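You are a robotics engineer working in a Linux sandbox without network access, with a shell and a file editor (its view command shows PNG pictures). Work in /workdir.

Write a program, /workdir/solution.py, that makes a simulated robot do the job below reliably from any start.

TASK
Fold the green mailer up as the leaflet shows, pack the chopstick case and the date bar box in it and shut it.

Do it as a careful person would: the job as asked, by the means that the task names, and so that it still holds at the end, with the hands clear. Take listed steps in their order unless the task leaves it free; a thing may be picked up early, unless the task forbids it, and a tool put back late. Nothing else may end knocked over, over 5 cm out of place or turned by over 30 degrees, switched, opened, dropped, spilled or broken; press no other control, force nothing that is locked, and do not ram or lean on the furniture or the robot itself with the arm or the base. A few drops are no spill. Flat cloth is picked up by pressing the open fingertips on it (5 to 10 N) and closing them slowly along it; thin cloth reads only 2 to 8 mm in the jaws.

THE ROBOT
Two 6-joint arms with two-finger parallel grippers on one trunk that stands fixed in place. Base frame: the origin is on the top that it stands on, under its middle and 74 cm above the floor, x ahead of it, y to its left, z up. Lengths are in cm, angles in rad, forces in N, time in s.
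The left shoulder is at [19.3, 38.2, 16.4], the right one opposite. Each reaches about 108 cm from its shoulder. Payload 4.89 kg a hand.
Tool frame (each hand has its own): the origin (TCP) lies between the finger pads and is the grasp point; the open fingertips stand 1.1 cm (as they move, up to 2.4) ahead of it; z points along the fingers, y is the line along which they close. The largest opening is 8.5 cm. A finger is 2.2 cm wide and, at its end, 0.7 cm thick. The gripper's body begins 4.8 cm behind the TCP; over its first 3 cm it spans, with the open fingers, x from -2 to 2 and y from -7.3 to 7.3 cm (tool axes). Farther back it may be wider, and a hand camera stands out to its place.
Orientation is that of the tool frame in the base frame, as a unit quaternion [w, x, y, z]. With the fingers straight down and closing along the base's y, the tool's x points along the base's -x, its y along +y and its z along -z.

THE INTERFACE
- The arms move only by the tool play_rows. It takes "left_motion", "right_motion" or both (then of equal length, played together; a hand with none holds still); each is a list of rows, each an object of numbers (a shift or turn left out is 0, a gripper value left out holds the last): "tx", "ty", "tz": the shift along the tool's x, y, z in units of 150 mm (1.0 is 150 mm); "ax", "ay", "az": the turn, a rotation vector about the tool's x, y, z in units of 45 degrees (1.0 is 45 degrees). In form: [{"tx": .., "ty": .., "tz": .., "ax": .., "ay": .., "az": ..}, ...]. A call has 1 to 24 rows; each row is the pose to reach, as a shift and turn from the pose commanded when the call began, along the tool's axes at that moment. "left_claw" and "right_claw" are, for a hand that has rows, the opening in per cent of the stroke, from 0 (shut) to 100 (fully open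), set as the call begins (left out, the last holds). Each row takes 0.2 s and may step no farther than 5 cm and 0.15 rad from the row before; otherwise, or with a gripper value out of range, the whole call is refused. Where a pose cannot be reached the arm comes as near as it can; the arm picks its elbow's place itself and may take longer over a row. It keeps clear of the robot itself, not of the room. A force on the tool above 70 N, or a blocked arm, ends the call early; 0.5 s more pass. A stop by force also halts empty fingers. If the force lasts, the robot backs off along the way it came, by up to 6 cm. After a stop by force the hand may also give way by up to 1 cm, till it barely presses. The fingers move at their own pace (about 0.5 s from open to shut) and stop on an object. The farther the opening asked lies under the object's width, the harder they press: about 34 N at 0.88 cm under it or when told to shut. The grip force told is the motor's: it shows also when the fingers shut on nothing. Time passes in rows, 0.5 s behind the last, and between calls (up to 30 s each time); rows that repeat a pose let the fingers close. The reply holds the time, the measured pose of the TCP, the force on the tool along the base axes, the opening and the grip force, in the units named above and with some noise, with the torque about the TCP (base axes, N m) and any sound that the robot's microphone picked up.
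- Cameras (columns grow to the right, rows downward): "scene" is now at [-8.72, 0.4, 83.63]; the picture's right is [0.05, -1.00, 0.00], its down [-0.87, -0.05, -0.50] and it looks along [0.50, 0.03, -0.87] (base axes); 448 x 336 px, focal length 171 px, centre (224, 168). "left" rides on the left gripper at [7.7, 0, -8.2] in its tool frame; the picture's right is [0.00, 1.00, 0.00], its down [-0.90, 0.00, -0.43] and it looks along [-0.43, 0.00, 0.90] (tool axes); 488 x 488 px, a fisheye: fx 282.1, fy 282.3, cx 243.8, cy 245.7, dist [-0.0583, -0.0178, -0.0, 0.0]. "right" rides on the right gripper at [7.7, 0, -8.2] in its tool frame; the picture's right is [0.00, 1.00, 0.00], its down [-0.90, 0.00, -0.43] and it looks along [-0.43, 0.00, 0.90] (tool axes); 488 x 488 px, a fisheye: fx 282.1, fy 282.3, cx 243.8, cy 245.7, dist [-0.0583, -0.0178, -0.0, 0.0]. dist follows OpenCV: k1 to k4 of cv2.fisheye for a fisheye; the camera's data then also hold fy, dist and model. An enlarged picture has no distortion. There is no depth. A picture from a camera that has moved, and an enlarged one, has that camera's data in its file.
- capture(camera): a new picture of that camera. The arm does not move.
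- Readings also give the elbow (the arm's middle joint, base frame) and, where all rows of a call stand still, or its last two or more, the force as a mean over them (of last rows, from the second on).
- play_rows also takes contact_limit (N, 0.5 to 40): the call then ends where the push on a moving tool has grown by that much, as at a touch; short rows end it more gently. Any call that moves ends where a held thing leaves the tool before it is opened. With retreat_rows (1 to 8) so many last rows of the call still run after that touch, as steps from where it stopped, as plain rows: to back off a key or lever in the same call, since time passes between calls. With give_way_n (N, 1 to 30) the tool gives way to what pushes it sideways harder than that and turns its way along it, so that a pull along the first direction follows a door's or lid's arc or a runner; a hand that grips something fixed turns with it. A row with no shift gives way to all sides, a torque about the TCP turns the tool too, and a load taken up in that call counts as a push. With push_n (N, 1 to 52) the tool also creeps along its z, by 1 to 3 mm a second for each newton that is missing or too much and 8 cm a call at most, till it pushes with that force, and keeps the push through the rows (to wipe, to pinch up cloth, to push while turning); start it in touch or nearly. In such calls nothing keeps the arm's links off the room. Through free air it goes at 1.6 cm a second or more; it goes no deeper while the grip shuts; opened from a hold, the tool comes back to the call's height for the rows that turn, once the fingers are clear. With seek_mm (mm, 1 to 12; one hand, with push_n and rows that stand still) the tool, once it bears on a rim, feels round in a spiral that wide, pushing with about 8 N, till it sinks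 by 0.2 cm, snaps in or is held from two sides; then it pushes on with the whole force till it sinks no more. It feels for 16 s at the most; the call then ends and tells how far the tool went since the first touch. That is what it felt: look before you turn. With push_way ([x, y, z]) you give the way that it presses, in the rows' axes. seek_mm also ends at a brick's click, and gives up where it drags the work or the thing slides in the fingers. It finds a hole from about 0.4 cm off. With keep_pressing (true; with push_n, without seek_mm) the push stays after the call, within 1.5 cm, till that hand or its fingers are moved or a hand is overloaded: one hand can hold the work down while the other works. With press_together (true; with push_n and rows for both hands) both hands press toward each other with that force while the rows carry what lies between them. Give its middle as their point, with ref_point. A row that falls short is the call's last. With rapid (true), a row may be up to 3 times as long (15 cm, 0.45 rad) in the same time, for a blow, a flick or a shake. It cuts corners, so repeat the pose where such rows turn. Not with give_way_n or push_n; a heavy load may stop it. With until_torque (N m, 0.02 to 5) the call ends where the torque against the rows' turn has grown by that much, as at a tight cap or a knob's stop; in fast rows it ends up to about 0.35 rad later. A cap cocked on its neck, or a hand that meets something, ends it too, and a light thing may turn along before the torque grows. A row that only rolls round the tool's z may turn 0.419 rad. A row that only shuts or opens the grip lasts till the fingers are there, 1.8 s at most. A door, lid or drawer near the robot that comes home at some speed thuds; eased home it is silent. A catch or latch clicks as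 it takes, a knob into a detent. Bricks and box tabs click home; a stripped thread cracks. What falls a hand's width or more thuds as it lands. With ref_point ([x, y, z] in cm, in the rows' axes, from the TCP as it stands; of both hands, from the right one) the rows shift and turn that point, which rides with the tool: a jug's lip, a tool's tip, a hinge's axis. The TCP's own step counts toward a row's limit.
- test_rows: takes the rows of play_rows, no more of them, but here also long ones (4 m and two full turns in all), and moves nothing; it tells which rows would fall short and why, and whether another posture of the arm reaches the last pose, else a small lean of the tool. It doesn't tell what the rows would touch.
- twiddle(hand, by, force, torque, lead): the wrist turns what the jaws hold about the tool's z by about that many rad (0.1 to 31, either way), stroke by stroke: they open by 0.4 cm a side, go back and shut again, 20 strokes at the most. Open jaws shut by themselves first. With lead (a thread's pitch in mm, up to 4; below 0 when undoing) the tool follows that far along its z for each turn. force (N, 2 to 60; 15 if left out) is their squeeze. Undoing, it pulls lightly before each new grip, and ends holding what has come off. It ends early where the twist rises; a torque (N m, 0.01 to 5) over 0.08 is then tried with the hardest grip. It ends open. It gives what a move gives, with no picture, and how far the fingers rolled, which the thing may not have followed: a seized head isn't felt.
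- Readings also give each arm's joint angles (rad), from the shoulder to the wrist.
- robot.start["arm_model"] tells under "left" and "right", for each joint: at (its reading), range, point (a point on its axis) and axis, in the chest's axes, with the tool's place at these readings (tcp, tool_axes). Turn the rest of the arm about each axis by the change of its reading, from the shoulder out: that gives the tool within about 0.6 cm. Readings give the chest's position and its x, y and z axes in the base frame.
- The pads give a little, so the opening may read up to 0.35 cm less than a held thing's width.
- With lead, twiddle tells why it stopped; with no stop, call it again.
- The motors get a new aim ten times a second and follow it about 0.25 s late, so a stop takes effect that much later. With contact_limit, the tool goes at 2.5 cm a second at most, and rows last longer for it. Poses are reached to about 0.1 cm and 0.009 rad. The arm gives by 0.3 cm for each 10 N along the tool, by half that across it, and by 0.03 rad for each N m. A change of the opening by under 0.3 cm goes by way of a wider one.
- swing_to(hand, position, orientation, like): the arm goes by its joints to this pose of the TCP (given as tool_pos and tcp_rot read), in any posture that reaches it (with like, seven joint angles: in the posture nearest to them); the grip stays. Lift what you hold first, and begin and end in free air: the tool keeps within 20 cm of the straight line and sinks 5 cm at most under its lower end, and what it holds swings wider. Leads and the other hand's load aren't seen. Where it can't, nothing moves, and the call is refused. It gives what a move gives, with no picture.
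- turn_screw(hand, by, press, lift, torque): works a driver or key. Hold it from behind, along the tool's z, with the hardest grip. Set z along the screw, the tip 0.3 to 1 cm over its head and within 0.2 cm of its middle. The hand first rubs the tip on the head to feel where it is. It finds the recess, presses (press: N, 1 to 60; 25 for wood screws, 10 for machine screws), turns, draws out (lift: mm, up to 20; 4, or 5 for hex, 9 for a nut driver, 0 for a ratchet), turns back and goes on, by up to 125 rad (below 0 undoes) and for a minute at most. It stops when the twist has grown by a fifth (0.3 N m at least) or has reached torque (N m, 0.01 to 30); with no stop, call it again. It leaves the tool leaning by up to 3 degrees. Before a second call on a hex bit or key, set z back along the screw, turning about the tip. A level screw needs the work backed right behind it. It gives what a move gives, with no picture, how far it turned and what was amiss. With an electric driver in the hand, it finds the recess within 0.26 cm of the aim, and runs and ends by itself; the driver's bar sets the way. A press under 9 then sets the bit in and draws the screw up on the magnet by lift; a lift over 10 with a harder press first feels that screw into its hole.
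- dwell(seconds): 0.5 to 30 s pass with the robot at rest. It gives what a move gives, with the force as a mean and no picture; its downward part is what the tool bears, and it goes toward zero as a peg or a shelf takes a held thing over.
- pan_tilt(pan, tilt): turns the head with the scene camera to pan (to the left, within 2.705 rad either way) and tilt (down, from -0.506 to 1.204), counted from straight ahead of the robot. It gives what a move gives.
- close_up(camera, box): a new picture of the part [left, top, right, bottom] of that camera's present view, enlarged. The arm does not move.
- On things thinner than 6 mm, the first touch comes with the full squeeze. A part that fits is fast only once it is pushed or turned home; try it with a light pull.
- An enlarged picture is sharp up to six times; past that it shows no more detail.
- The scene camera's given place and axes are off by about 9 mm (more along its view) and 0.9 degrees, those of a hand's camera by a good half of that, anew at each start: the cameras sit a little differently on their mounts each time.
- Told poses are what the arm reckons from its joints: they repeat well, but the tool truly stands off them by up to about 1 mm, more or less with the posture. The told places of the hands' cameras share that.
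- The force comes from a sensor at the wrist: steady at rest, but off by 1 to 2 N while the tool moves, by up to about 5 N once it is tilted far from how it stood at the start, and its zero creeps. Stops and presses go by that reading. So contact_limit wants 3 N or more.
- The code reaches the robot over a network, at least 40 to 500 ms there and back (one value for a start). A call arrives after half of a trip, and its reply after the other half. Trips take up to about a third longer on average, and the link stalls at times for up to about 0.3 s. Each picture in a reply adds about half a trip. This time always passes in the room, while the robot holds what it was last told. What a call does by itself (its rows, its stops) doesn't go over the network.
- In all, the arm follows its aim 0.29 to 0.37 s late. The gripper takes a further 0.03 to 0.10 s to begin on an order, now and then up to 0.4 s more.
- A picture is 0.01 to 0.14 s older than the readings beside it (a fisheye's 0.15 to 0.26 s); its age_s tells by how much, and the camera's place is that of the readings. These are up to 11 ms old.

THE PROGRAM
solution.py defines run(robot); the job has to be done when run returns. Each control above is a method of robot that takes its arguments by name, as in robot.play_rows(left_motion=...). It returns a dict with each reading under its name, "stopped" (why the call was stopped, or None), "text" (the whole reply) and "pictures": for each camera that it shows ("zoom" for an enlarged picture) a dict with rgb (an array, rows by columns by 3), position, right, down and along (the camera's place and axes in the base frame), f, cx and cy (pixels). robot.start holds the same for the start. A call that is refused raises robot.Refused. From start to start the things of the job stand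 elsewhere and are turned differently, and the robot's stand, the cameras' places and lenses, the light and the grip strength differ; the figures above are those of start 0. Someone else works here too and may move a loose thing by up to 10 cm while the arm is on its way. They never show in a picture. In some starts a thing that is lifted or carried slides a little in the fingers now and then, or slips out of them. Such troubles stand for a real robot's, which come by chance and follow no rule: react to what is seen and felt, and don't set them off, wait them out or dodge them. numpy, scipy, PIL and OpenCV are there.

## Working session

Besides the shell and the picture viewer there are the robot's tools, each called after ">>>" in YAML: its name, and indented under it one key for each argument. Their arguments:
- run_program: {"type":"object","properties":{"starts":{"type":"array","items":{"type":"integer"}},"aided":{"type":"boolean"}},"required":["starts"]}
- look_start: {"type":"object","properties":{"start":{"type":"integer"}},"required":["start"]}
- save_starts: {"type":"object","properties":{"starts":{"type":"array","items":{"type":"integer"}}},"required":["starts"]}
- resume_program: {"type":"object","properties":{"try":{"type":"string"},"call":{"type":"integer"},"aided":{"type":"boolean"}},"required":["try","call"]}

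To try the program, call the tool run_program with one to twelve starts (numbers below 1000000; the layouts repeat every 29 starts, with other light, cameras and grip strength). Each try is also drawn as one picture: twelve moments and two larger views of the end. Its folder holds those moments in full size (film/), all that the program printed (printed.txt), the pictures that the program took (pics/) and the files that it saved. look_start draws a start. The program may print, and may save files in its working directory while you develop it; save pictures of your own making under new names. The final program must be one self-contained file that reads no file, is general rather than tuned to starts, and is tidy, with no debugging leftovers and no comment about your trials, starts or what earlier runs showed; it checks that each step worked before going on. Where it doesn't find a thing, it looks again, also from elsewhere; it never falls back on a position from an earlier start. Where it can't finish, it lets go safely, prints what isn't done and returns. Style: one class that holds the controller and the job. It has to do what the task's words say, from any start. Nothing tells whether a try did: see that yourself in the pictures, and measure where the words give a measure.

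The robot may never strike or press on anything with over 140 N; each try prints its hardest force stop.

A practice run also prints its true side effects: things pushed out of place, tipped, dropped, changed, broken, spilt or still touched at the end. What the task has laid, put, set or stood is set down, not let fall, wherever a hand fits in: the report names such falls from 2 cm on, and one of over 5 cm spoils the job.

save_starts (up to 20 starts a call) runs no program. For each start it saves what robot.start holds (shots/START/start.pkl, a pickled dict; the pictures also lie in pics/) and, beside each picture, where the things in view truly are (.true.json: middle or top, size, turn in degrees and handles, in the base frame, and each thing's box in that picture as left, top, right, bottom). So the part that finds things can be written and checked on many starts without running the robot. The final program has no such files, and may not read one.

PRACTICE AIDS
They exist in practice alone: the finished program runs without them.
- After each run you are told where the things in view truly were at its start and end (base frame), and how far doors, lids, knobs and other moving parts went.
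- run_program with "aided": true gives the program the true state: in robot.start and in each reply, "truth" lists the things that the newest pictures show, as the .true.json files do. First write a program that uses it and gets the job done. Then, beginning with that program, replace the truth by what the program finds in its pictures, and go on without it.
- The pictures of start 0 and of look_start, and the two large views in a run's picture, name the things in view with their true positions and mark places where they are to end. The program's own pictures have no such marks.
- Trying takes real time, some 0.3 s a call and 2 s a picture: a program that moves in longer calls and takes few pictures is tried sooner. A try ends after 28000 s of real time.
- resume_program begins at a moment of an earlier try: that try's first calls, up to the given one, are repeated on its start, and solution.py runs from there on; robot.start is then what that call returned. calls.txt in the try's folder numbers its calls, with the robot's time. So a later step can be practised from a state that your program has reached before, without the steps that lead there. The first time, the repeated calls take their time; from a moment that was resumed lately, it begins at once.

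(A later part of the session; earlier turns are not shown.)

```bash
cd /workdir && ls && wc -l dev/*.py && cat dev/b_arms.py
```

```text
dev
old
pics
runs
shots
solution.py
start0
tmp
   243 dev/a_head.py
   371 dev/b_arms.py
     7 dev/build.py
   747 dev/c_job.py
    86 dev/col.py
   210 dev/core.py
    55 dev/dbg.py
    72 dev/dbg2.py
   102 dev/dry.py
    15 dev/ear.py
     5 dev/ed.py
   179 dev/eyes.py
   100 dev/lib0.py
    12 dev/show.py
   384 dev/steps.py
    25 dev/vis.py
  2613 total
class Job:
    def __init__(self, robot):
        self.robot = robot
        self.reply = robot.start
        self.model = robot.start["arm_model"]
        self.chest = np.array(robot.start["chest position"], float)
        self.aim = {hand: self.pose(hand) for hand in HANDS}
        self.held = {}  # hand: what is in its jaws, their opening, and the height that it was taken at
        self.heard = ""
        self.mounts = {(camera, k): 0.0 for camera in ("scene", *HANDS) for k in range(6)}
        self.head = robot.start["pictures"]["scene"]
        self.mailer = make_mailer()
        self.folds = self.mailer.state
        self.bar = make_item("the date bar box", "yellow", 10.5, 4.6, 2.0)
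        self.case = make_item("the chopstick case", "red", 14.0, 3.4, 1.9)
        self.far_edge = None
        self.bench = {}  # where the mailer lies for each stage of the work

    @staticmethod
    def must(done, what):
        if not done:
            raise Trouble(what)

    # ---- the arms

    def pose(self, hand):
        w, x, y, z = self.reply[hand + "_tcp_rot"]
        return np.array(self.reply[hand + "_tool_pos"], float), Rotation.from_quat([x, y, z, w]).as_matrix()

    def opening(self, hand):
        return self.reply[hand + "_gripper_width"]

    def foot(self, hand):
        return np.array([*(self.chest + self.model[hand]["point"][0])[:2], 0.0])

    def forward(self, hand, joints):
        """The TCP's pose, and each joint's point and axis, at these joint angles."""
        arm = self.model[hand]
        R, t, points, ways = np.eye(3), self.chest, [], []
        for angle, at, point, axis in zip(joints, arm["at"], np.array(arm["point"]), np.array(arm["axis"])):
            points.append(R @ point + t)
            ways.append(R @ axis)
            turn = cv2.Rodrigues(axis * (angle - at))[0]
            R, t = R @ turn, t + R @ (point - turn @ point)
        return R @ arm["tcp"] + t, R @ np.array(arm["tool_axes"]).T, np.array(points), np.array(ways)

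    def follow(self, hand, poses, joints=None):
        """The joint angles at each of these poses in turn."""
        joints = np.array(self.reply[hand + "_joint angles"] if joints is None else joints, float)
        track = []
        for goal, turned in poses:
            for _ in range(12):
                p, R, points, ways = self.forward(hand, joints)
                miss = np.r_[goal - p, 30 * rotvec(turned @ R.T)]
                if np.linalg.norm(miss) < 0.05:
                    break
                J = np.hstack([np.cross(ways, p - points), 30 * ways]).T
                joints = joints + np.clip(J.T @ np.linalg.solve(J @ J.T + 0.3 * np.eye(6), miss), -0.4, 0.4)
            track.append(joints)
        return track

    def route(self, hand, stops, step=4.8):
        """Poses from the hand's aim through these stops, rolling the way that the wrist's range allows."""
        path, last, joints = [], self.aim[hand], None
        for stop in stops:
            options = []
            for long_way in (False, True):
                leg = line(last, stop, step, long_way=long_way)
                options.append((leg, self.follow(hand, leg, joints)[-1]))
                if abs(options[0][1][6]) < ROLL_RANGE + 0.05:
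                    break
            leg, joints = min(options, key=lambda option: abs(option[1][6]))
            path, last = path + leg, stop
        return path

    def over(self, hand, stops, height):
        """Poses that go up to a height, round the arm's own foot, down to the first stop and on through the rest."""
        ends = [(np.r_[p[:2], max(p[2], height)], R) for p, R in (self.aim[hand], stops[0])]
        rise = line(self.aim[hand], ends[0])
        across, foot = self.route(hand, ends)[len(rise):], self.foot(hand)
        radii = [np.linalg.norm((p - foot)[:2]) for p, _ in ends]
        for k, (p, R) in enumerate(across):
            out = (p - foot) * [1, 1, 0]
            least = min(np.interp(k + 1, [0, len(across)], radii), CLEAR_OF_FOOT)
            across[k] = p + unit(out) * max(least - np.linalg.norm(out), 0), R
        path = (rise if ends[0][0][2] > self.aim[hand][0][2] else []) + across
        for stop in stops:
            if np.linalg.norm(stop[0] - path[-1][0]) > 1e-6 or not np.allclose(stop[1], path[-1][1]):
                path += line(path[-1], stop)
        return path

    def rows(self, hand, poses):
        p0, R0 = self.aim[hand]
        keys = ("tx", "ty", "tz", "ax", "ay", "az")
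        return [dict(zip(keys, map(float, np.r_[R0.T @ (p - p0) / 15, rotvec(R0.T @ R) / (np.pi / 4)]))) for p, R in poses]

    def take_reply(self, reply):
        self.reply = reply
        self.heard += str(reply.get("heard", ""))

    def note_load(self, hand, what, width):
        """Make sure that the shut jaws hold something this thick, and watch it from now on."""
        self.must(abs(self.opening(hand) - width) < min(0.5 * width + 0.05, 0.45), what + " is not in the jaws")
        self.held[hand] = what, self.opening(hand), self.aim[hand][0][2]

    def check_loads(self):
        for hand, (what, width, _) in list(self.held.items()):
            if self.opening(hand) < width - min(width / 2, 0.45):
                del self.held[hand]
                raise Trouble(what + " has slipped out of the jaws")

    def play(self, paths, width=None, **options):
        """Play paths (hand: poses) together. False if a stop or the arm's reach ended them."""
        todo = {}
        for hand, path in paths.items():
            todo[hand] = [row for a, b in zip([self.aim[hand], *path], path) for row in line(a, b, 4.95, 0.148)]
        count = max(map(len, todo.values()))
        todo = {hand: path + path[-1:] * (count - len(path)) for hand, path in todo.items()}
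        claws = {} if width is None else {hand + "_claw": float(np.clip(100 * width / STROKE, 0, 100)) for hand in paths}
        self.held = {hand: load for hand, load in self.held.items() if hand not in paths or (width or 0) < load[1]}
        while count:
            n = min(count, 20 if count > 24 else 24)
            while any(np.linalg.norm(rotvec(self.aim[h][1].T @ R)) > 2.9 for h in todo for _, R in todo[h][:n]):
                n -= 1
            motions = {hand + "_motion": self.rows(hand, path[:n]) for hand, path in todo.items()}
            self.take_reply(self.robot.play_rows(**motions, **claws, **options))
            stopped, meant = self.reply["stopped"], dict(self.aim)
            short = [hand for hand in todo if any(key.startswith(hand + " hand out of reach") for key in self.reply)]
            #D self.note(stopped, short)
            for hand in HANDS:
                if stopped or hand in short:
                    self.aim[hand] = self.pose(hand)
                elif hand in todo:
                    self.aim[hand] = todo[hand][n - 1]
            self.check_loads()
            if stopped and "left the tool" in stopped:
                rest = {hand: [pose] for hand, pose in meant.items()}
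                for hand, path in todo.items():
                    done = np.argmin([np.linalg.norm(p - self.aim[hand][0]) for p, _ in path[:n]])
                    rest[hand] = path[min(done + 1, count - 1):]
                return self.play(rest, **options)
            if stopped or short:
                return False
            todo, count, claws = {hand: path[n:] for hand, path in todo.items()}, count - n, {}
        return True

    def go(self, hand, poses, width=None):
        self.must(self.play({hand: list(poses)}, width), "a move of the %s hand was cut short" % hand)

    def go_both(self, paths, width=None):
        self.must(self.play(paths, width), "a move of both hands was cut short")

    def grip(self, hand, width):
        self.go(hand, [self.aim[hand]] * 3, width)

    def pinch(self, hand, what, width=CARD):
        self.grip(hand, 0)
        self.note_load(hand, what, width)

    def reach(self, hand, pose, height=14.0, width=None, loose=False):
        """Go to a pose by way of a height, and make up for what the arm then stands off its aim.

        If the mailer lies loose, see from that height that it is still in its place.
        """
        if loose:
            self.go(hand, self.over(hand, [shifted(pose, UP * max(height - pose[0][2], 0))], height), width)
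            self.glance()
        near = shifted(pose, UP * np.clip(min(height, 10.5) - pose[0][2], 0, None))
        self.go(hand, self.over(hand, [near], height) + line(near, pose, 1.3), width)
        p, R = self.pose(hand)
        self.must(np.linalg.norm(p - pose[0]) < 0.8, "the %s hand has met something" % hand)
        if np.linalg.norm(p - pose[0]) > 0.12 or np.linalg.norm(rotvec(R.T @ pose[1])) > 0.012:
            self.aim[hand] = p, R
            self.go(hand, [pose])

    def let_go(self, hand, width=2.5, way=9.0):
        """Ease off, open the jaws and draw the fingers straight back."""
        pose = self.pose(hand)
        self.go(hand, [pose])
        self.go(hand, [shifted(pose, -pose[1][:, 2] * d) for d in (0, 0, 0.5, 1.5, 4, way)], width)

    def clear(self):
        """After a mishap: lower what is held, let go of it, and take both hands up and away."""
        loads, self.held = self.held, {}
        for hand, (_, _, height) in loads.items():
            p, R = self.pose(hand)
            self.play({hand: [(np.r_[p[:2], min(p[2], height)], R)]}, contact_limit=5)
        for hand in HANDS:
            pose = self.pose(hand)
            self.play({hand: [pose]})
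            back = [shifted(pose, -pose[1][:, 2] * d * (pose[0][2] < 23)) for d in (0, 0, 1, 4, 7)]
            away = np.maximum(back[-1][0] + (5, 3 * np.sign(self.foot(hand)[1]), 0), (30, -np.inf, 26))
            self.play({hand: back + [(away, pose[1])]}, self.opening(hand) + 1.5)
        for hand in HANDS:
            self.play({hand: self.over(hand, [self.station(hand, (38, 22, 28), DOWN, V)], 28)}, 0)

    def wait(self, seconds):
        self.take_reply(self.robot.dwell(seconds=seconds))

    def within_reach(self, hand, path):
        """Whether the arm can follow these poses, clear of itself, the mailer and the wall behind."""
        card = points_of(self.mailer)
        card = card[card[:, 2] > 1.0]
        for (p, R), joints in zip(path, self.follow(hand, path)):
            links = self.forward(hand, joints)[2]
            if links[3, 0] < ELBOW_BACK or abs(links[:, 1]).max() > max(SIDE_ROOM, abs(p[1]) + 10) or abs(joints[6]) > ROLL_RANGE + 0.08:
                return False
            for centre, radius in (((0, 0, -1), 4.5), ((0, 0, -7), 7.5), ((7, 0, -9), 4.5), ((0, 0, -15), 6), ((0, 0, -24), 8)):
                if np.any(np.linalg.norm(card - p - R @ centre, axis=1) < radius):
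                    return False
        picks = np.unique(np.linspace(0, len(path) - 1, 24).round().astype(int))
        text = self.robot.test_rows(**{hand + "_motion": self.rows(hand, [path[k] for k in picks])})["text"]
        return "fall short" not in text

    # ---- the mailer's frame

    @property
    def frame(self):
        return frame_of(self.folds)

    def at(self, point):
        return np.array([self.folds["x"], self.folds["y"], 0.0]) + self.frame @ np.asarray(point, float)

    def local(self, points):
        return (points - self.at((0, 0, 0))) @ self.frame

    def tool(self, point, R, part=SHUT_TIP):
        """The TCP's pose that puts this part of the tool on a point, all in the mailer's frame."""
        R = self.frame @ R
        return self.at(point) - R @ np.asarray(part, float), R * [1, self.folds["flip"], 1]

    def push(self, hand):
        return self.frame.T @ self.reply[hand + "_contact_force"]

    def hand(self, side):
        """The hand that works on this side of the mailer when it is on the bench."""
        return HANDS[int(side * self.folds["flip"] < 0)]

    @staticmethod
    def station(hand, point, fingers, camera):
        """A pose of the left hand in the base frame, or its mirror image for the right hand."""
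        mirror = np.array([1, 1 if hand == "left" else -1, 1.0])
        return point * mirror, axes(fingers * mirror, camera * mirror)

    def spread(self, point, fingers, camera):
        self.go_both({hand: self.over(hand, [self.station(hand, point, fingers, camera)], point[2]) for hand in HANDS}, 0)

    def park(self, *sides):
        """Take hands to where they are out of the way and their cameras see the mailer."""
        for hand in map(self.hand, sides):
            if hand in self.held:
                self.let_go(hand, 3.5)
            pose = shifted(self.station(hand, (self.bench["walls"][0] + 8, 18, 19), DOWN, V), V * np.clip(self.folds["y"], -12, 12))
            if np.linalg.norm(pose[0] - self.aim[hand][0]) > 1.5:
                self.go(hand, self.over(hand, [pose], 14), 0)

    # ---- seeing

    def snap(self, camera):
        reply = self.robot.capture(camera=camera)
        #D self.got(reply)
        return self.as_view(reply["pictures"][camera], camera)

    @staticmethod
    def as_view(picture, camera):
        return {**picture, "position": np.array(picture["position"], float), "camera": camera}

    def zoom(self, thing, margin=7):
        """An enlarged picture of a thing from the head."""
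        points = np.vstack([points_of(thing) + [margin * a, margin * b, 0] for a in (1, -1) for b in (1, -1)])
        pixels = project(self.head, points, self.mounts)
        size = np.array(self.head["rgb"].shape[1::-1])
        box = np.r_[np.clip(pixels.min(0), 0, size - 40), np.clip(pixels.max(0), 40, size)]
        reply = self.robot.close_up(camera="scene", box=[int(value) for value in box])
        #D self.got(reply)
        return self.as_view(reply["pictures"]["zoom"], "scene")

    def search(self, thing, views, xs, ys, yaws):
        """Put a thing where it best covers its colour; how much of it the pictures show there, added up."""
        marks = {name: 0.8 * rim + 0.2 * rim.mean(0) for name, rim in thing.rims.items()}
        body = np.hstack(plates(thing, {**thing.state, **dict.fromkeys(PLACE, 0)}, marks))[1]
        body = body[::max(len(body) // 130, 1)]
        places = np.stack(np.meshgrid(xs, ys, [0.0]), -1).reshape(-1, 1, 3)
        evidence, best = [np.subtract(*shades(view, thing.colour)) for view in views], -np.inf
        for yaw in yaws:
            points = places + body @ spin(UP, yaw).T
            scores = sum(pick(image, project(view, points, self.mounts)).mean(1).clip(0) for image, view in zip(evidence, views))
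            if scores.max() > best:
                best = scores.max()
                thing.state.update(zip(PLACE, (*places[scores.argmax(), 0, :2], yaw)))
        return best

    def fit(self, thing, views, doubt, reaches=(12, 6, 3), which_picture=min):
        """Fit a thing's outline to pictures; doubt gives each free figure's spread.

        Gives the share of the visible outline that agrees, in the worst picture or in the best.
        """
        state = {**thing.state, **self.mounts}
        prior, spread = np.array([state[key] for key in doubt]), np.array(list(doubt.values()), float)
        guess = np.zeros(len(doubt))

        def figures(z):
            return {**state, **dict(zip(doubt, prior + z * spread))}

        def misses(z):
            now = figures(z)
            points = np.hstack(plates(thing, now)).reshape(-1, 3)
            off = np.concatenate([((project(view, points[which], now) - spots) * normals).sum(1)
                                  for view, which, spots, normals in seen])
            return np.r_[np.sign(off) * np.sqrt(np.log1p((4 * off / reach) ** 2)), z]
        for reach in reaches:
            now, seen, counts = figures(guess), [], []
            for view in views:
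                which, spots, normals = outline_marks(view, plates(thing, now), now)
                found, spots, denied = find_edges(view, thing.colour, spots, normals, reach)
                seen.append((view, which[found], spots[found], normals[found]))
                counts.append((found.sum(), denied.sum()))
            guess = least_squares(misses, guess, max_nfev=8).x
        now = figures(guess)
        for known in (thing.state, self.mounts):
            known.update({key: now[key] for key in known})
        #D self.counts = [(int(a), int(b)) for a, b in counts]
        return which_picture([found / (found + denied) for found, denied in counts if found + denied > 14], default=0.0)

    def measure(self, views, crease, angles):
        """Keep the angle believed of a crease unless another one explains the pictures clearly better."""
        def cover(angle):
            faces, area = plates(self.mailer, {**self.folds, crease: angle}), 0.0
            for view in views:
                mask = silhouette(view, [project(view, face, self.mounts) for face in faces])
                pixel = np.linalg.norm(self.at((0, 0, 4)) - view["position"]) / view["f"]
                area += (mask * np.subtract(*shades(view, "green"))).sum() * pixel ** 2
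            return area
        believed = self.folds[crease]
        self.folds[crease] = max([believed, *angles], key=lambda angle: cover(angle) - 0.06 * abs(angle - believed))

    def glance(self):
        """Make sure that the mailer lies where it is believed to."""
        believed = dict(self.folds)
        agreed = self.fit(self.mailer, [self.zoom(self.mailer, 12)], {"x": 1.0, "y": 1.0, "yaw": 3.0}, (8, 4))
        moved = np.hypot(self.folds["x"] - believed["x"], self.folds["y"] - believed["y"])
        #D self.glanced(agreed, moved)
        self.folds.update(believed)
        self.must(agreed > 0.6 and moved < 1.5, "the mailer has moved")

    def look(self, *creases, hands=HANDS):
        """Find the mailer again, and the angles of these creases. Gives how far it lay from where it was believed."""
        before, believed = points_of(self.mailer), dict(self.folds)
        views = [self.zoom(self.mailer, 12), *map(self.snap, hands)]
        doubt = {"x": 1.0, "y": 1.0, "yaw": 3.0, **{name: 4.0 for name in self.mailer.panels if self.folds[name] > 5}}
        results = []
        for lost in (False, True):
            if lost:
                self.folds.update(believed)
                self.search(self.mailer, views, believed["x"] + sweep(-13, 13, 1), believed["y"] + sweep(-13, 13, 1),
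                            believed["yaw"] + sweep(-48, 48, 4))
            self.fit(self.mailer, views, doubt, (12, 6))
            for crease in creases:
                self.measure(views, crease, range(0, 131, 10))
            agreed = self.fit(self.mailer, views, {**doubt, **dict.fromkeys(creases, 8.0)}, (8, 4, 3))
            results.append((agreed, dict(self.folds)))
            if agreed > 0.8:
                break
        agreed, folds = max(results, key=lambda result: result[0])
        self.folds.update(believed)
        self.folds.update({key: folds[key] for key in (*PLACE, *creases)})
        #D self.looked(views, believed, creases, agreed, lost)
        self.must(agreed > 0.45, "the mailer is not as it should be")
        base = len(self.mailer.rims["base"])
        return np.linalg.norm(points_of(self.mailer) - before, axis=1)[:base].max()
```

```bash
cd /workdir && sed -n 1,380p dev/c_job.py
```

```text
    def survey(self):
        """Find the flat blank, and by it how the three cameras sit on their mounts."""
        self.spread((42, 30, 26), DOWN, V)
        self.take_reply(self.robot.pan_tilt(pan=0.0, tilt=1.15))
        for _ in range(3):
            self.mounts, views = dict.fromkeys(self.mounts, 0.0), []
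            for point, camera in (((29, 13, 22), U), ((32, 13, 22), -U), ((30, 12, 22), V)):
                self.spread(point, DOWN, camera)
                views += map(self.snap, HANDS)
            self.head = self.snap("scene")
            self.search(self.mailer, [self.head], sweep(2, 44, 2), sweep(-40, 40, 2), range(-90, 270, 6))
            views.append(self.zoom(self.mailer, 4))
            self.fit(self.mailer, views[-1:], {"x": 3, "y": 3, "yaw": 6})
            doubt = {"x": 3, "y": 3, "yaw": 4, **{key: 0.8 if key[0] == "scene" else 0.4 for key in self.mounts}}
            agreed = self.fit(self.mailer, views, doubt, (28, 14, 8, 4, 3))
            #D self.looked(views, self.folds, (), agreed, False)
            if agreed > 0.75:
                return self.choose_benches()
        raise Trouble("the flat mailer was not found")

    def choose_benches(self):
        """Places ahead of the mast where both arms reach all round the mailer, its lid toward the robot."""
        self.far_edge = points_of(self.mailer)[:, 0].max()  # the table is free up to here
        if sin(self.folds["yaw"]) > 0:
            xs = np.clip(self.far_edge - np.array([9, 0.5, 4.5, 4.5, 8.5, 8.5]), [30, 38.5, 32, 32, 30.5, 30.5], [34, 42.5, 36, 36, 36, 36])
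            ys = np.zeros(6)
        else:  # the lid points away, and the leaflet stands beyond it, so the hands have less room ahead
            self.folds["flip"] = np.sign(self.folds["y"])
            xs, ys = (29.3, 36.8, 23.5, 31, 17.3, 28.5), np.array([0, 0, 7, 0, 0, 0]) * self.folds["flip"]
        self.bench = {stage: (x, y, 90.0) for stage, x, y in zip(("walls", "back", "flap", "wings", "lid", "last"), xs, ys)}

    def find(self, item):
        """Look for an item from over each arm's foot, and then from elsewhere."""
        for point, fingers in LOOKOUTS:
            self.spread(point, fingers, -U)
            views = [self.snap(camera) for camera in ("scene", *HANDS)]
            item.state["z"] = 0.0
            self.search(item, views, sweep(-8, 52, 1.2), sweep(-74, 74, 1.2), range(0, 180, 12))
            agreed = self.fit(item, views, {"x": 2, "y": 2, "yaw": 10}, (8, 4, 3), max)
            #D self.found(item, views, 'find %.2f' % agreed)
            if agreed > 0.65:
                return
        raise Trouble(item.name + " was not found")

    # ---- taking and laying the items

    def lie(self, item):
        """The hand on an item's side, the item's middle, and its ways lengthwise and across, both away from the arm's foot."""
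        hand, centre = HANDS[int(item.state["y"] < 0)], np.array([item.state["x"], item.state["y"], 0.0])
        outward = unit(centre - self.foot(hand))
        along, across = spin(UP, item.state["yaw"]).T[:2]
        return hand, centre, along * np.sign(along @ (outward + 0.5 * U)), across * np.sign(across @ outward)

    def room(self, item, centre, along):
        """How far an item that lay there would be from the other things."""
        others = np.vstack([points_of(thing) for thing in (self.mailer, self.bar, self.case) if thing is not item]) - centre
        return np.maximum(abs(others @ along) - item.length / 2, abs(others @ np.cross(UP, along)) - item.width / 2).min()

    def grasp(self, item, way, lean, shift):
        """The TCP's pose that takes an item by its sides, the wrist leaning toward one end."""
        _, centre, along, _ = self.lie(item)
        along = along * np.sign(along @ way)
        back = along * sin(lean) + UP * cos(lean)
        point = centre + along * shift * (item.length / 2 - 3.2) + UP * (0.3 + 1.1 * sin(lean))
        return point + back * tip(item.width)[2], axes(-back, -along)

    @staticmethod
    def approach(pose):
        """Stops that lead down to a pose from the open room ahead of the mast and the arms' feet."""
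        return [shifted(pose, UP * 5 + U * max(28 - pose[0][0], 0)), shifted(pose, UP * 3.4), pose]

    def plan(self, item):
        """The gentlest way to take an item that the arm can reach, as (way, lean, shift), or None."""
        hand, centre, along, _ = self.lie(item)
        self.grip(hand, item.width + 2.4)
        for lean, shift in ((PACK_LEAN, 0), (25, 1), (12, 1), (40, 1), (50, 1)):
            for way in (along, -along):
                pose = self.grasp(item, way, lean, shift)
                nearer = shifted(pose, 0.8 * unit(self.foot(hand) - centre))
                if way[0] * sin(lean) > -0.22 and self.within_reach(hand, self.over(hand, self.approach(pose), 14) + [nearer]):
                    #D print('  plan', item.colour, hand, way[:2], lean, shift)
                    return way, lean, shift
        return None

    def shove(self, item):
        """Push an item along, or rake it outward, where it lies too near the arm's foot to be taken."""
        hand, centre, along, across = self.lie(item)
        R = axes(DOWN - 0.84 * across - 0.36 * along * np.sign(along[0]), -across)
        options = [(across * 10, across * (item.width / 2 + 2.5) - along * end * (item.length / 2 - 2.2)) for end in (0, 1, -1)]
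        options += [(along * d, along * np.sign(d) * (item.length / 2 + 1.9) + 0.4 * across) for d in (14, 11, 8, -8, -11, -14)]

        def merit(option):
            end = centre + option[0]
            return 10 * min(self.room(item, end, along), 0.5) + end[0] + np.linalg.norm(end - self.foot(hand)) - 5 * max(abs(end[1]) - 50, 0)
        self.grip(hand, 0)
        for shift, behind in sorted(options, key=merit, reverse=True):
            start = centre - behind + UP * 1.3 - R @ SHUT_TIP, R
            lead, push = self.over(hand, self.approach(start)[:2], 14), line(start, shifted(start, shift + unit(shift)), 1.2)
            if shift[0] > -4 and self.within_reach(hand, lead + [start] + push):
                #D print('  shove', item.colour, shift[:2], behind[:2])
                self.go(hand, lead)
                if self.play({hand: [start]}, contact_limit=6):
                    self.play({hand: push}, contact_limit=15)
                self.go(hand, self.approach(shifted(self.aim[hand], -0.8 * unit(shift)))[::-1])
                return
        raise Trouble(item.name + " is out of reach")

    def take(self, item, style):
        """Take an item after a last look from close by. False if it no longer lies where it was found."""
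        hand = self.lie(item)[0]
        stops = self.approach(self.grasp(item, *style))
        self.go(hand, self.over(hand, stops[:2], 14), item.width + 2.4)
        view = self.snap(hand)
        agreed = self.fit(item, [view], {"x": 1, "y": 1, "yaw": 6}, (30, 14, 6))
        #D self.found(item, [view], 'hover %.2f' % agreed)
        pose = self.grasp(item, *style)
        taken = agreed > 0.6 and np.linalg.norm(pose[0] - stops[2][0]) < 2
        taken = taken and self.play({hand: [shifted(pose, UP * 3.2)]}) and self.play({hand: [pose]}, contact_limit=10)
        if taken:
            self.grip(hand, item.width - 0.8)
            self.note_load(hand, item.name, item.width)
        self.go(hand, [shifted(self.aim[hand], UP * 0.8)] + stops[1::-1])
        return taken

    def set_down(self, hand, pose):
        """Lower what is held till it stands, at a pose or before it."""
        if not self.play({hand: [shifted(pose, UP * h) for h in (2, 1.2, 0.6, 0.1)]}, contact_limit=6):
            #D self.f(hand, 'touched')
            self.go(hand, [shifted(self.aim[hand], UP * 0.15)])

    def move_aside(self, item, style):
        """Lay an item lengthwise ahead of its arm's foot, clear of the mailer and easy to take."""
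        hand = self.lie(item)[0]
        if not self.take(item, style):
            return
        spots = [np.array([x, y * np.sign(item.state["y"]), 0.0]) for x, y in ((29, 35), (29, 40), (29, 46), (23, 26))]
        spot = max(spots, key=lambda spot: min(self.room(item, spot, U), 3.5))
        item.state.update(x=spot[0], y=spot[1], yaw=0.0)
        pose = self.grasp(item, U, *style[1:])
        self.go(hand, self.over(hand, [shifted(pose, UP * 2.5)], pose[0][2] + 3.4))
        self.set_down(hand, pose)
        self.go(hand, [self.aim[hand]] * 2 + [shifted(pose, UP * 5)], item.width + 2)

    def ready(self, item, clear_bench=False):
        """Find an item, and move it first if it can't be taken as packing needs. Gives the way to take it."""
        for _ in range(7):
            self.find(item)
            x, y, _ = points_of(item).T
            in_the_way = clear_bench and np.any((abs(y) < 22) | (abs(y) < 30) & (x > 18))
            style = self.plan(item)
            if style is None:
                self.shove(item)
            elif style[1:] != (PACK_LEAN, 0) or in_the_way:
                self.move_aside(item, style)
            else:
                return style
        raise Trouble(item.name + " could not be taken")

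    def clear_bench(self):
        for item in (self.bar, self.case):
            self.ready(item, True)

    def lies_inside(self, item):
        """Look down into the mailer for an item."""
        hand, side = self.hand(item.side), item.side
        self.reach(hand, self.tool((6 * side, -2.5, 10), leaning(PACK_LEAN * side, 0, -side * U)), 12, STROKE)
        view, (x, y, _) = self.snap(hand), self.at((0, 0, 0))
        item.state["z"] = CARD
        shown = self.search(item, [view], x + sweep(-7, 7, 0.7), y + sweep(-7, 7, 0.7), range(0, 180, 6))
        self.fit(item, [view], {"x": 1, "y": 1, "yaw": 5}, (10, 5, 3))
        #D self.found(item, [view], 'inside %.2f' % shown)
        u, v, _ = abs(self.local(points_of(item))).max(0)
        return shown > 0.4 and u < HALF_U and v < HALF_V + 0.7

    def pack(self, item, v, bank):
        """Lay an item lengthwise on the mailer's floor, unless it has fallen in already."""
        if item.side and self.lies_inside(item):
            return
        self.settle(self.bench["walls"])
        self.must(any(self.take(item, self.ready(item)) for _ in range(4)), item.name + " could not be taken")
        hand = self.lie(item)[0]
        side = item.side = 1 if hand == self.hand(1) else -1
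        R = spin(U, -bank) @ leaning(PACK_LEAN * side, 0, -side * U)

        def at(u, v, z):
            return self.tool((u * side, v, z), R, tip(item.width))
        beside = at(20, -4, 4)
        self.reach(hand, shifted(beside, U * max(34 - beside[0][0], 0)), 4.5)
        self.glance()
        self.go(hand, [at(20, -4, 10.5), at(4, -4, 10.5), at(0, -1.8, 10), at(0, -1.6, 6), at(0, v, 4)])
        self.set_down(hand, at(0, v, CARD + 0.25 + 1.1 * sin(PACK_LEAN) + item.width / 2 * sin(bank)))
        self.go(hand, [self.aim[hand]] * 3 + [at(0, v, 3.4), at(0, -1.6, 6), at(0, -2.5, 10)], item.width + 0.5)
        self.must(self.lies_inside(item), item.name + " is not in the mailer")

    def pack_bar(self):
        """Pack the bar box and slide it toward the back wall, which leaves room for the case."""
        self.pack(self.bar, -0.5, 0)
        hand, R = self.hand(self.bar.side), leaning(PACK_LEAN * self.bar.side, 0, -V)
        outline = self.local(points_of(self.bar))
        start, end = outline[:, 1].min() - 0.6, HALF_V - 0.8 - self.bar.width

        def at(v, z):
            return self.tool((outline[:, 0].mean(), v - 1.1, z), R)
        if -3.9 < start < end - 1.5:
            self.reach(hand, at(-4.9, 10), 10, 0)
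            self.go(hand, [at(start, 8), at(start, 3.2)])
            if self.play({hand: [at(start, 1.2)]}, contact_limit=6):
                self.go(hand, [at(v, 1.2) for v in np.linspace(start, end, 6)] + [at(end - 1, 1.4)])
            self.go(hand, [at(-2, 4), at(-4, 10)])

    # ---- bringing the mailer to the bench

    def hold_down(self, hand, u, v, camera, width, force=26.0, lean=0.0):
        """Pin the mailer to the table with the open fingertips; the wrist may lean toward the camera's side."""
        def at(z):
            return self.tool((u, v, CARD + z + 1.1 * sin(lean)), axes(DOWN * cos(lean) - camera * sin(lean), camera), tip(width))
        self.reach(hand, at(0.6), 14, width, loose=not self.held)
        idle = self.push(hand)[2]
        self.go(hand, self.route(hand, [at(-0.04 * force)], 0.28))
        self.must(self.push(hand)[2] - idle > 0.6 * force, "nothing is under the holding fingers")

    def pry(self, hand, crease, out, length, force, height=14.0):
        """Lift a flat panel by the friction of the shut fingers on its edge."""
        R = axes(DOWN, out)
        roll = self.follow(hand, line(self.aim[hand], self.tool(crease + out * (length + 2), R)))[-1][6]
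        twist = np.degrees(np.clip(roll, 0.05 - ROLL_RANGE, ROLL_RANGE - 0.05) - roll)
        R, half = R @ spin(UP, twist * self.folds["flip"]), 1.1 * cos(twist) + 0.7 * abs(sin(twist))

        def at(r, z):
            return self.tool(crease + out * (r + half) + UP * z, R)
        self.reach(hand, at(length + 0.8, 0.5), height, 0)
        idle, r = self.push(hand) @ out, length - 0.1
        self.go(hand, [at(length + d, z) for d, z in ((0.75, 0.25), (0.6, 0.05), (0.4, -0.05), (0.15, -0.05), (-0.1, -0.05))])
        for _ in range(6):
            missing = force - (self.push(hand) @ out - idle)
            if abs(missing) < 0.15 * force:
                break
            r -= GIVE * missing
            self.go(hand, [at(r, -0.05)])
        self.must(abs(missing) < 0.3 * force, "the panel's edge was not felt")
        off = r + GIVE * (force - missing) - length
        self.folds.update(zip("xy", self.at(out * off)))
        r -= off
        self.go(hand, [at(r * cos(a), r * sin(a) - 0.03) for a in (2, 5, 9, 14, 20, 27, 35, 43, 51, 60)])
        #D self.f(hand, 'pried off %.2f twist %.0f' % (off, twist))
        self.go(hand, [at((length + 0.6) * cos(60), (length + 0.6) * sin(60)), at(length + 0.7, length * sin(60))])

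    def slide(self, place, hold):
        """Slide the mailer to a place, a wide turn within the free table; hold gives the poses of the hands on it."""
        start = np.array([self.folds[key] for key in PLACE])
        way = np.array(place) - start
        way[2] = wrap(way[2])
        places, paths = [], []
        for share in sweep(0, 1, 1 / max(np.hypot(*way[:2]) / 1.2, abs(way[2]) / 2.3, 1)):
            self.folds.update(zip(PLACE, start + way * share))
            if abs(way[2]) > 40:
                self.folds["x"] -= max(points_of(self.mailer)[:, 0].max() - self.far_edge, 0)
            places.append({key: self.folds[key] for key in PLACE})
            paths.append(hold())
        try:
            self.go_both({hand: [poses[hand] for poses in paths] for hand in paths[0]})
        finally:  # the mailer has come as far as the hands have
            misses = [sum(np.linalg.norm(a - b) for hand in poses for a, b in zip(poses[hand], self.aim[hand])) for poses in paths]
            self.folds.update(places[np.argmin(misses)])

    def haul(self, places, middle, out, half, lean=0.0):
        """Squeeze the mailer between both hands' shut fingers, by edges this far out from a middle, and slide it."""
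        ways = {HANDS[int((self.frame @ way)[1] < 0)]: way for way in (out, -out)}

        def fingers(gap, height=0.0):
            return {hand: self.tool(middle + way * (half + 1.1 + gap) + UP * height, leaning(0.6 * lean * way[0], -lean, way))
                    for hand, way in ways.items()}

        def both(*stops):
            self.go_both({hand: [fingers(*stop)[hand] for stop in stops] for hand in HANDS})

        def squeeze():
            return np.mean([self.push(hand) @ way for hand, way in ways.items()])
        for hand, pose in fingers(1.8, 0.6).items():
            self.reach(hand, pose, 14, 0, loose=True)
        both((1.6, 0.25), (1.2, 0.05), (0.8, 0), (0.5, 0))
        idle = squeeze()
        for gap in np.arange(0.1, -0.75, -0.1):
            both((gap, 0), (gap, 0))
            if squeeze() - idle > 3.5:
                break
        #D print('squeeze gap %.1f' % gap, idle, squeeze())
        self.must(squeeze() - idle > 2, "the mailer was not felt between the fingers")
        for place in places:
            self.slide(place, partial(fingers, gap))
        both((0.8, 0), (1.3, 1), (1.3 + lean / 8, 10))
        self.park(-1, 1)
        self.look()

    def turn_round(self):
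        """If the flat blank's front wall lies toward the mast, swing it round: first by the flap, then by a side wall."""
        flip = self.folds["flip"]
        if sin(self.folds["yaw"]) < -0.75:
            places = (self.folds["x"] - 1, -5 * flip, self.folds["yaw"]), (16.3, -8 * flip, 90 - 123 * flip)
            self.haul(places, 26.9 * V - 0.05 * UP, U, 8.7)
        if sin(self.folds["yaw"]) < 0.3:
            self.haul([(21.5, -4 * flip, 90 - 30 * flip)], 19.6 * U - 0.05 * UP, V, 6.0)

    def handle(self, slope=0.0):
        """The pinch on the upright front wall, with the base sloping up from the back crease."""
        point = -4, HALF_V * (1 - 2 * cos(slope)), 4 + 2 * HALF_V * sin(slope)
        return {self.hand(-1): self.tool(point, axes(DOWN, -U))}

    def tilt(self, slopes):
        hand = self.hand(-1)
        self.go(hand, [self.handle(slope)[hand] for slope in slopes])

    def fetch(self, place):
        """Pinch the front wall, lifting it first if it is down, and draw the mailer to a place by it."""
        holder, hand = self.hand(1), self.hand(-1)

        def pad(angle, gap=0.0):
            point = -4, -HALF_V - WALL * cos(angle) - 0.15 * sin(angle) - gap + 2.5, min(WALL * sin(angle) - 1.1, 4.0)
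            return self.tool(point, axes(DOWN, -U), tip(5))
        if self.folds["front"] < 70:
            lean = self.folds["flip"] * (0.4 * wrap(self.folds["yaw"] - 90) - 0.6 * self.folds["y"]) + 3  # keeps the wrists apart
            self.hold_down(holder, 3.5, 2.2 if self.folds["back"] < 20 else 0, U, 6, lean=np.clip(lean, 0, 22))
            self.must(self.look(hands=[hand]) < 0.8, "the mailer has moved")
            if self.folds["front"] < 10:
                self.pry(hand, np.array([2.5, -HALF_V, 0]), -V, WALL, 12)
            start = max(self.folds["front"] - 15, 20)
            self.folds["front"] = max(self.folds["front"], 45)
            self.reach(hand, pad(start, 0.6), 9, 5)
            self.go(hand, [pad(angle) for angle in sweep(start, 70, 8)])
        else:
            self.reach(hand, self.handle()[hand], 14, 5, loose=True)
        self.tilt([0])
        self.pinch(hand, "the front wall")
        if self.folds["front"] < 70:
            self.go(holder, [shifted(self.aim[holder], UP * 4), shifted(self.aim[holder], UP * 12 + self.frame @ U * 4)])
        self.reach(holder, self.station(holder, (42, max(self.folds["y"] * self.folds["flip"], 0) + 22, 19), DOWN, V))
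        self.slide(place, lambda: self.handle(1.5))
        self.tilt([0])

    def settle(self, place):
        """Bring the mailer to a place if it lies off it."""
        if np.hypot(self.folds["x"] - place[0], self.folds["y"] - place[1]) < 2 and abs(wrap(self.folds["yaw"] - place[2])) < 7:
            return
        if self.folds["lid"] > 20:
            self.haul([place], 2.5 * UP, U, HALF_U + 0.1, 35)
        else:
            self.fetch(place)
            self.let_go(self.hand(-1), 4)
            self.park(-1, 1)
            self.look("back", "front")

    # ---- front and back walls

    def break_back(self):
        """Break the back crease by tipping the base up on the pinned back wall."""
        hand = self.hand(1)
        self.hold_down(hand, 5.5, 10.4, V, 6)
        self.tilt(np.linspace(0, 76, 17))
        self.folds["back"] = 30
        self.wait(3)
        self.tilt(np.linspace(76, 30, 8))
        self.go(hand, [shifted(self.aim[hand], UP * 13)])

    def fold_back(self):
        """Get a finger behind a wing, and fold lid and base up toward each other."""
        hand, R = self.hand(1), leaning(0, 25, U)
        front = R[:, 1] * np.sign(-R[1, 1])

        def behind(angle, gap=0.0):
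            point = np.array([12.6, HALF_V + 16 * cos(angle) + 0.15 * sin(angle), 0.15 + 16 * sin(angle)])
            return self.tool(point - front * (0.75 + gap), R)
        self.slide(self.bench["back"], lambda: self.handle(30))
        self.reach(hand, behind(16, 3.2), 20, 0)
        self.tilt(np.linspace(30, 0, 8))
        self.go(hand, [behind(16, gap) for gap in (2, 1, 0)])
        lid = np.linspace(16, 90, 18)
        base = [self.handle(slope)[self.hand(-1)] for slope in np.interp(lid, [16, 30, 45, 65, 90], [0, 10, 25, 38, 45])]
        self.go_both({hand: [behind(angle) for angle in lid], self.hand(-1): base})
        self.folds["back"] = 63
        self.wait(6)
```

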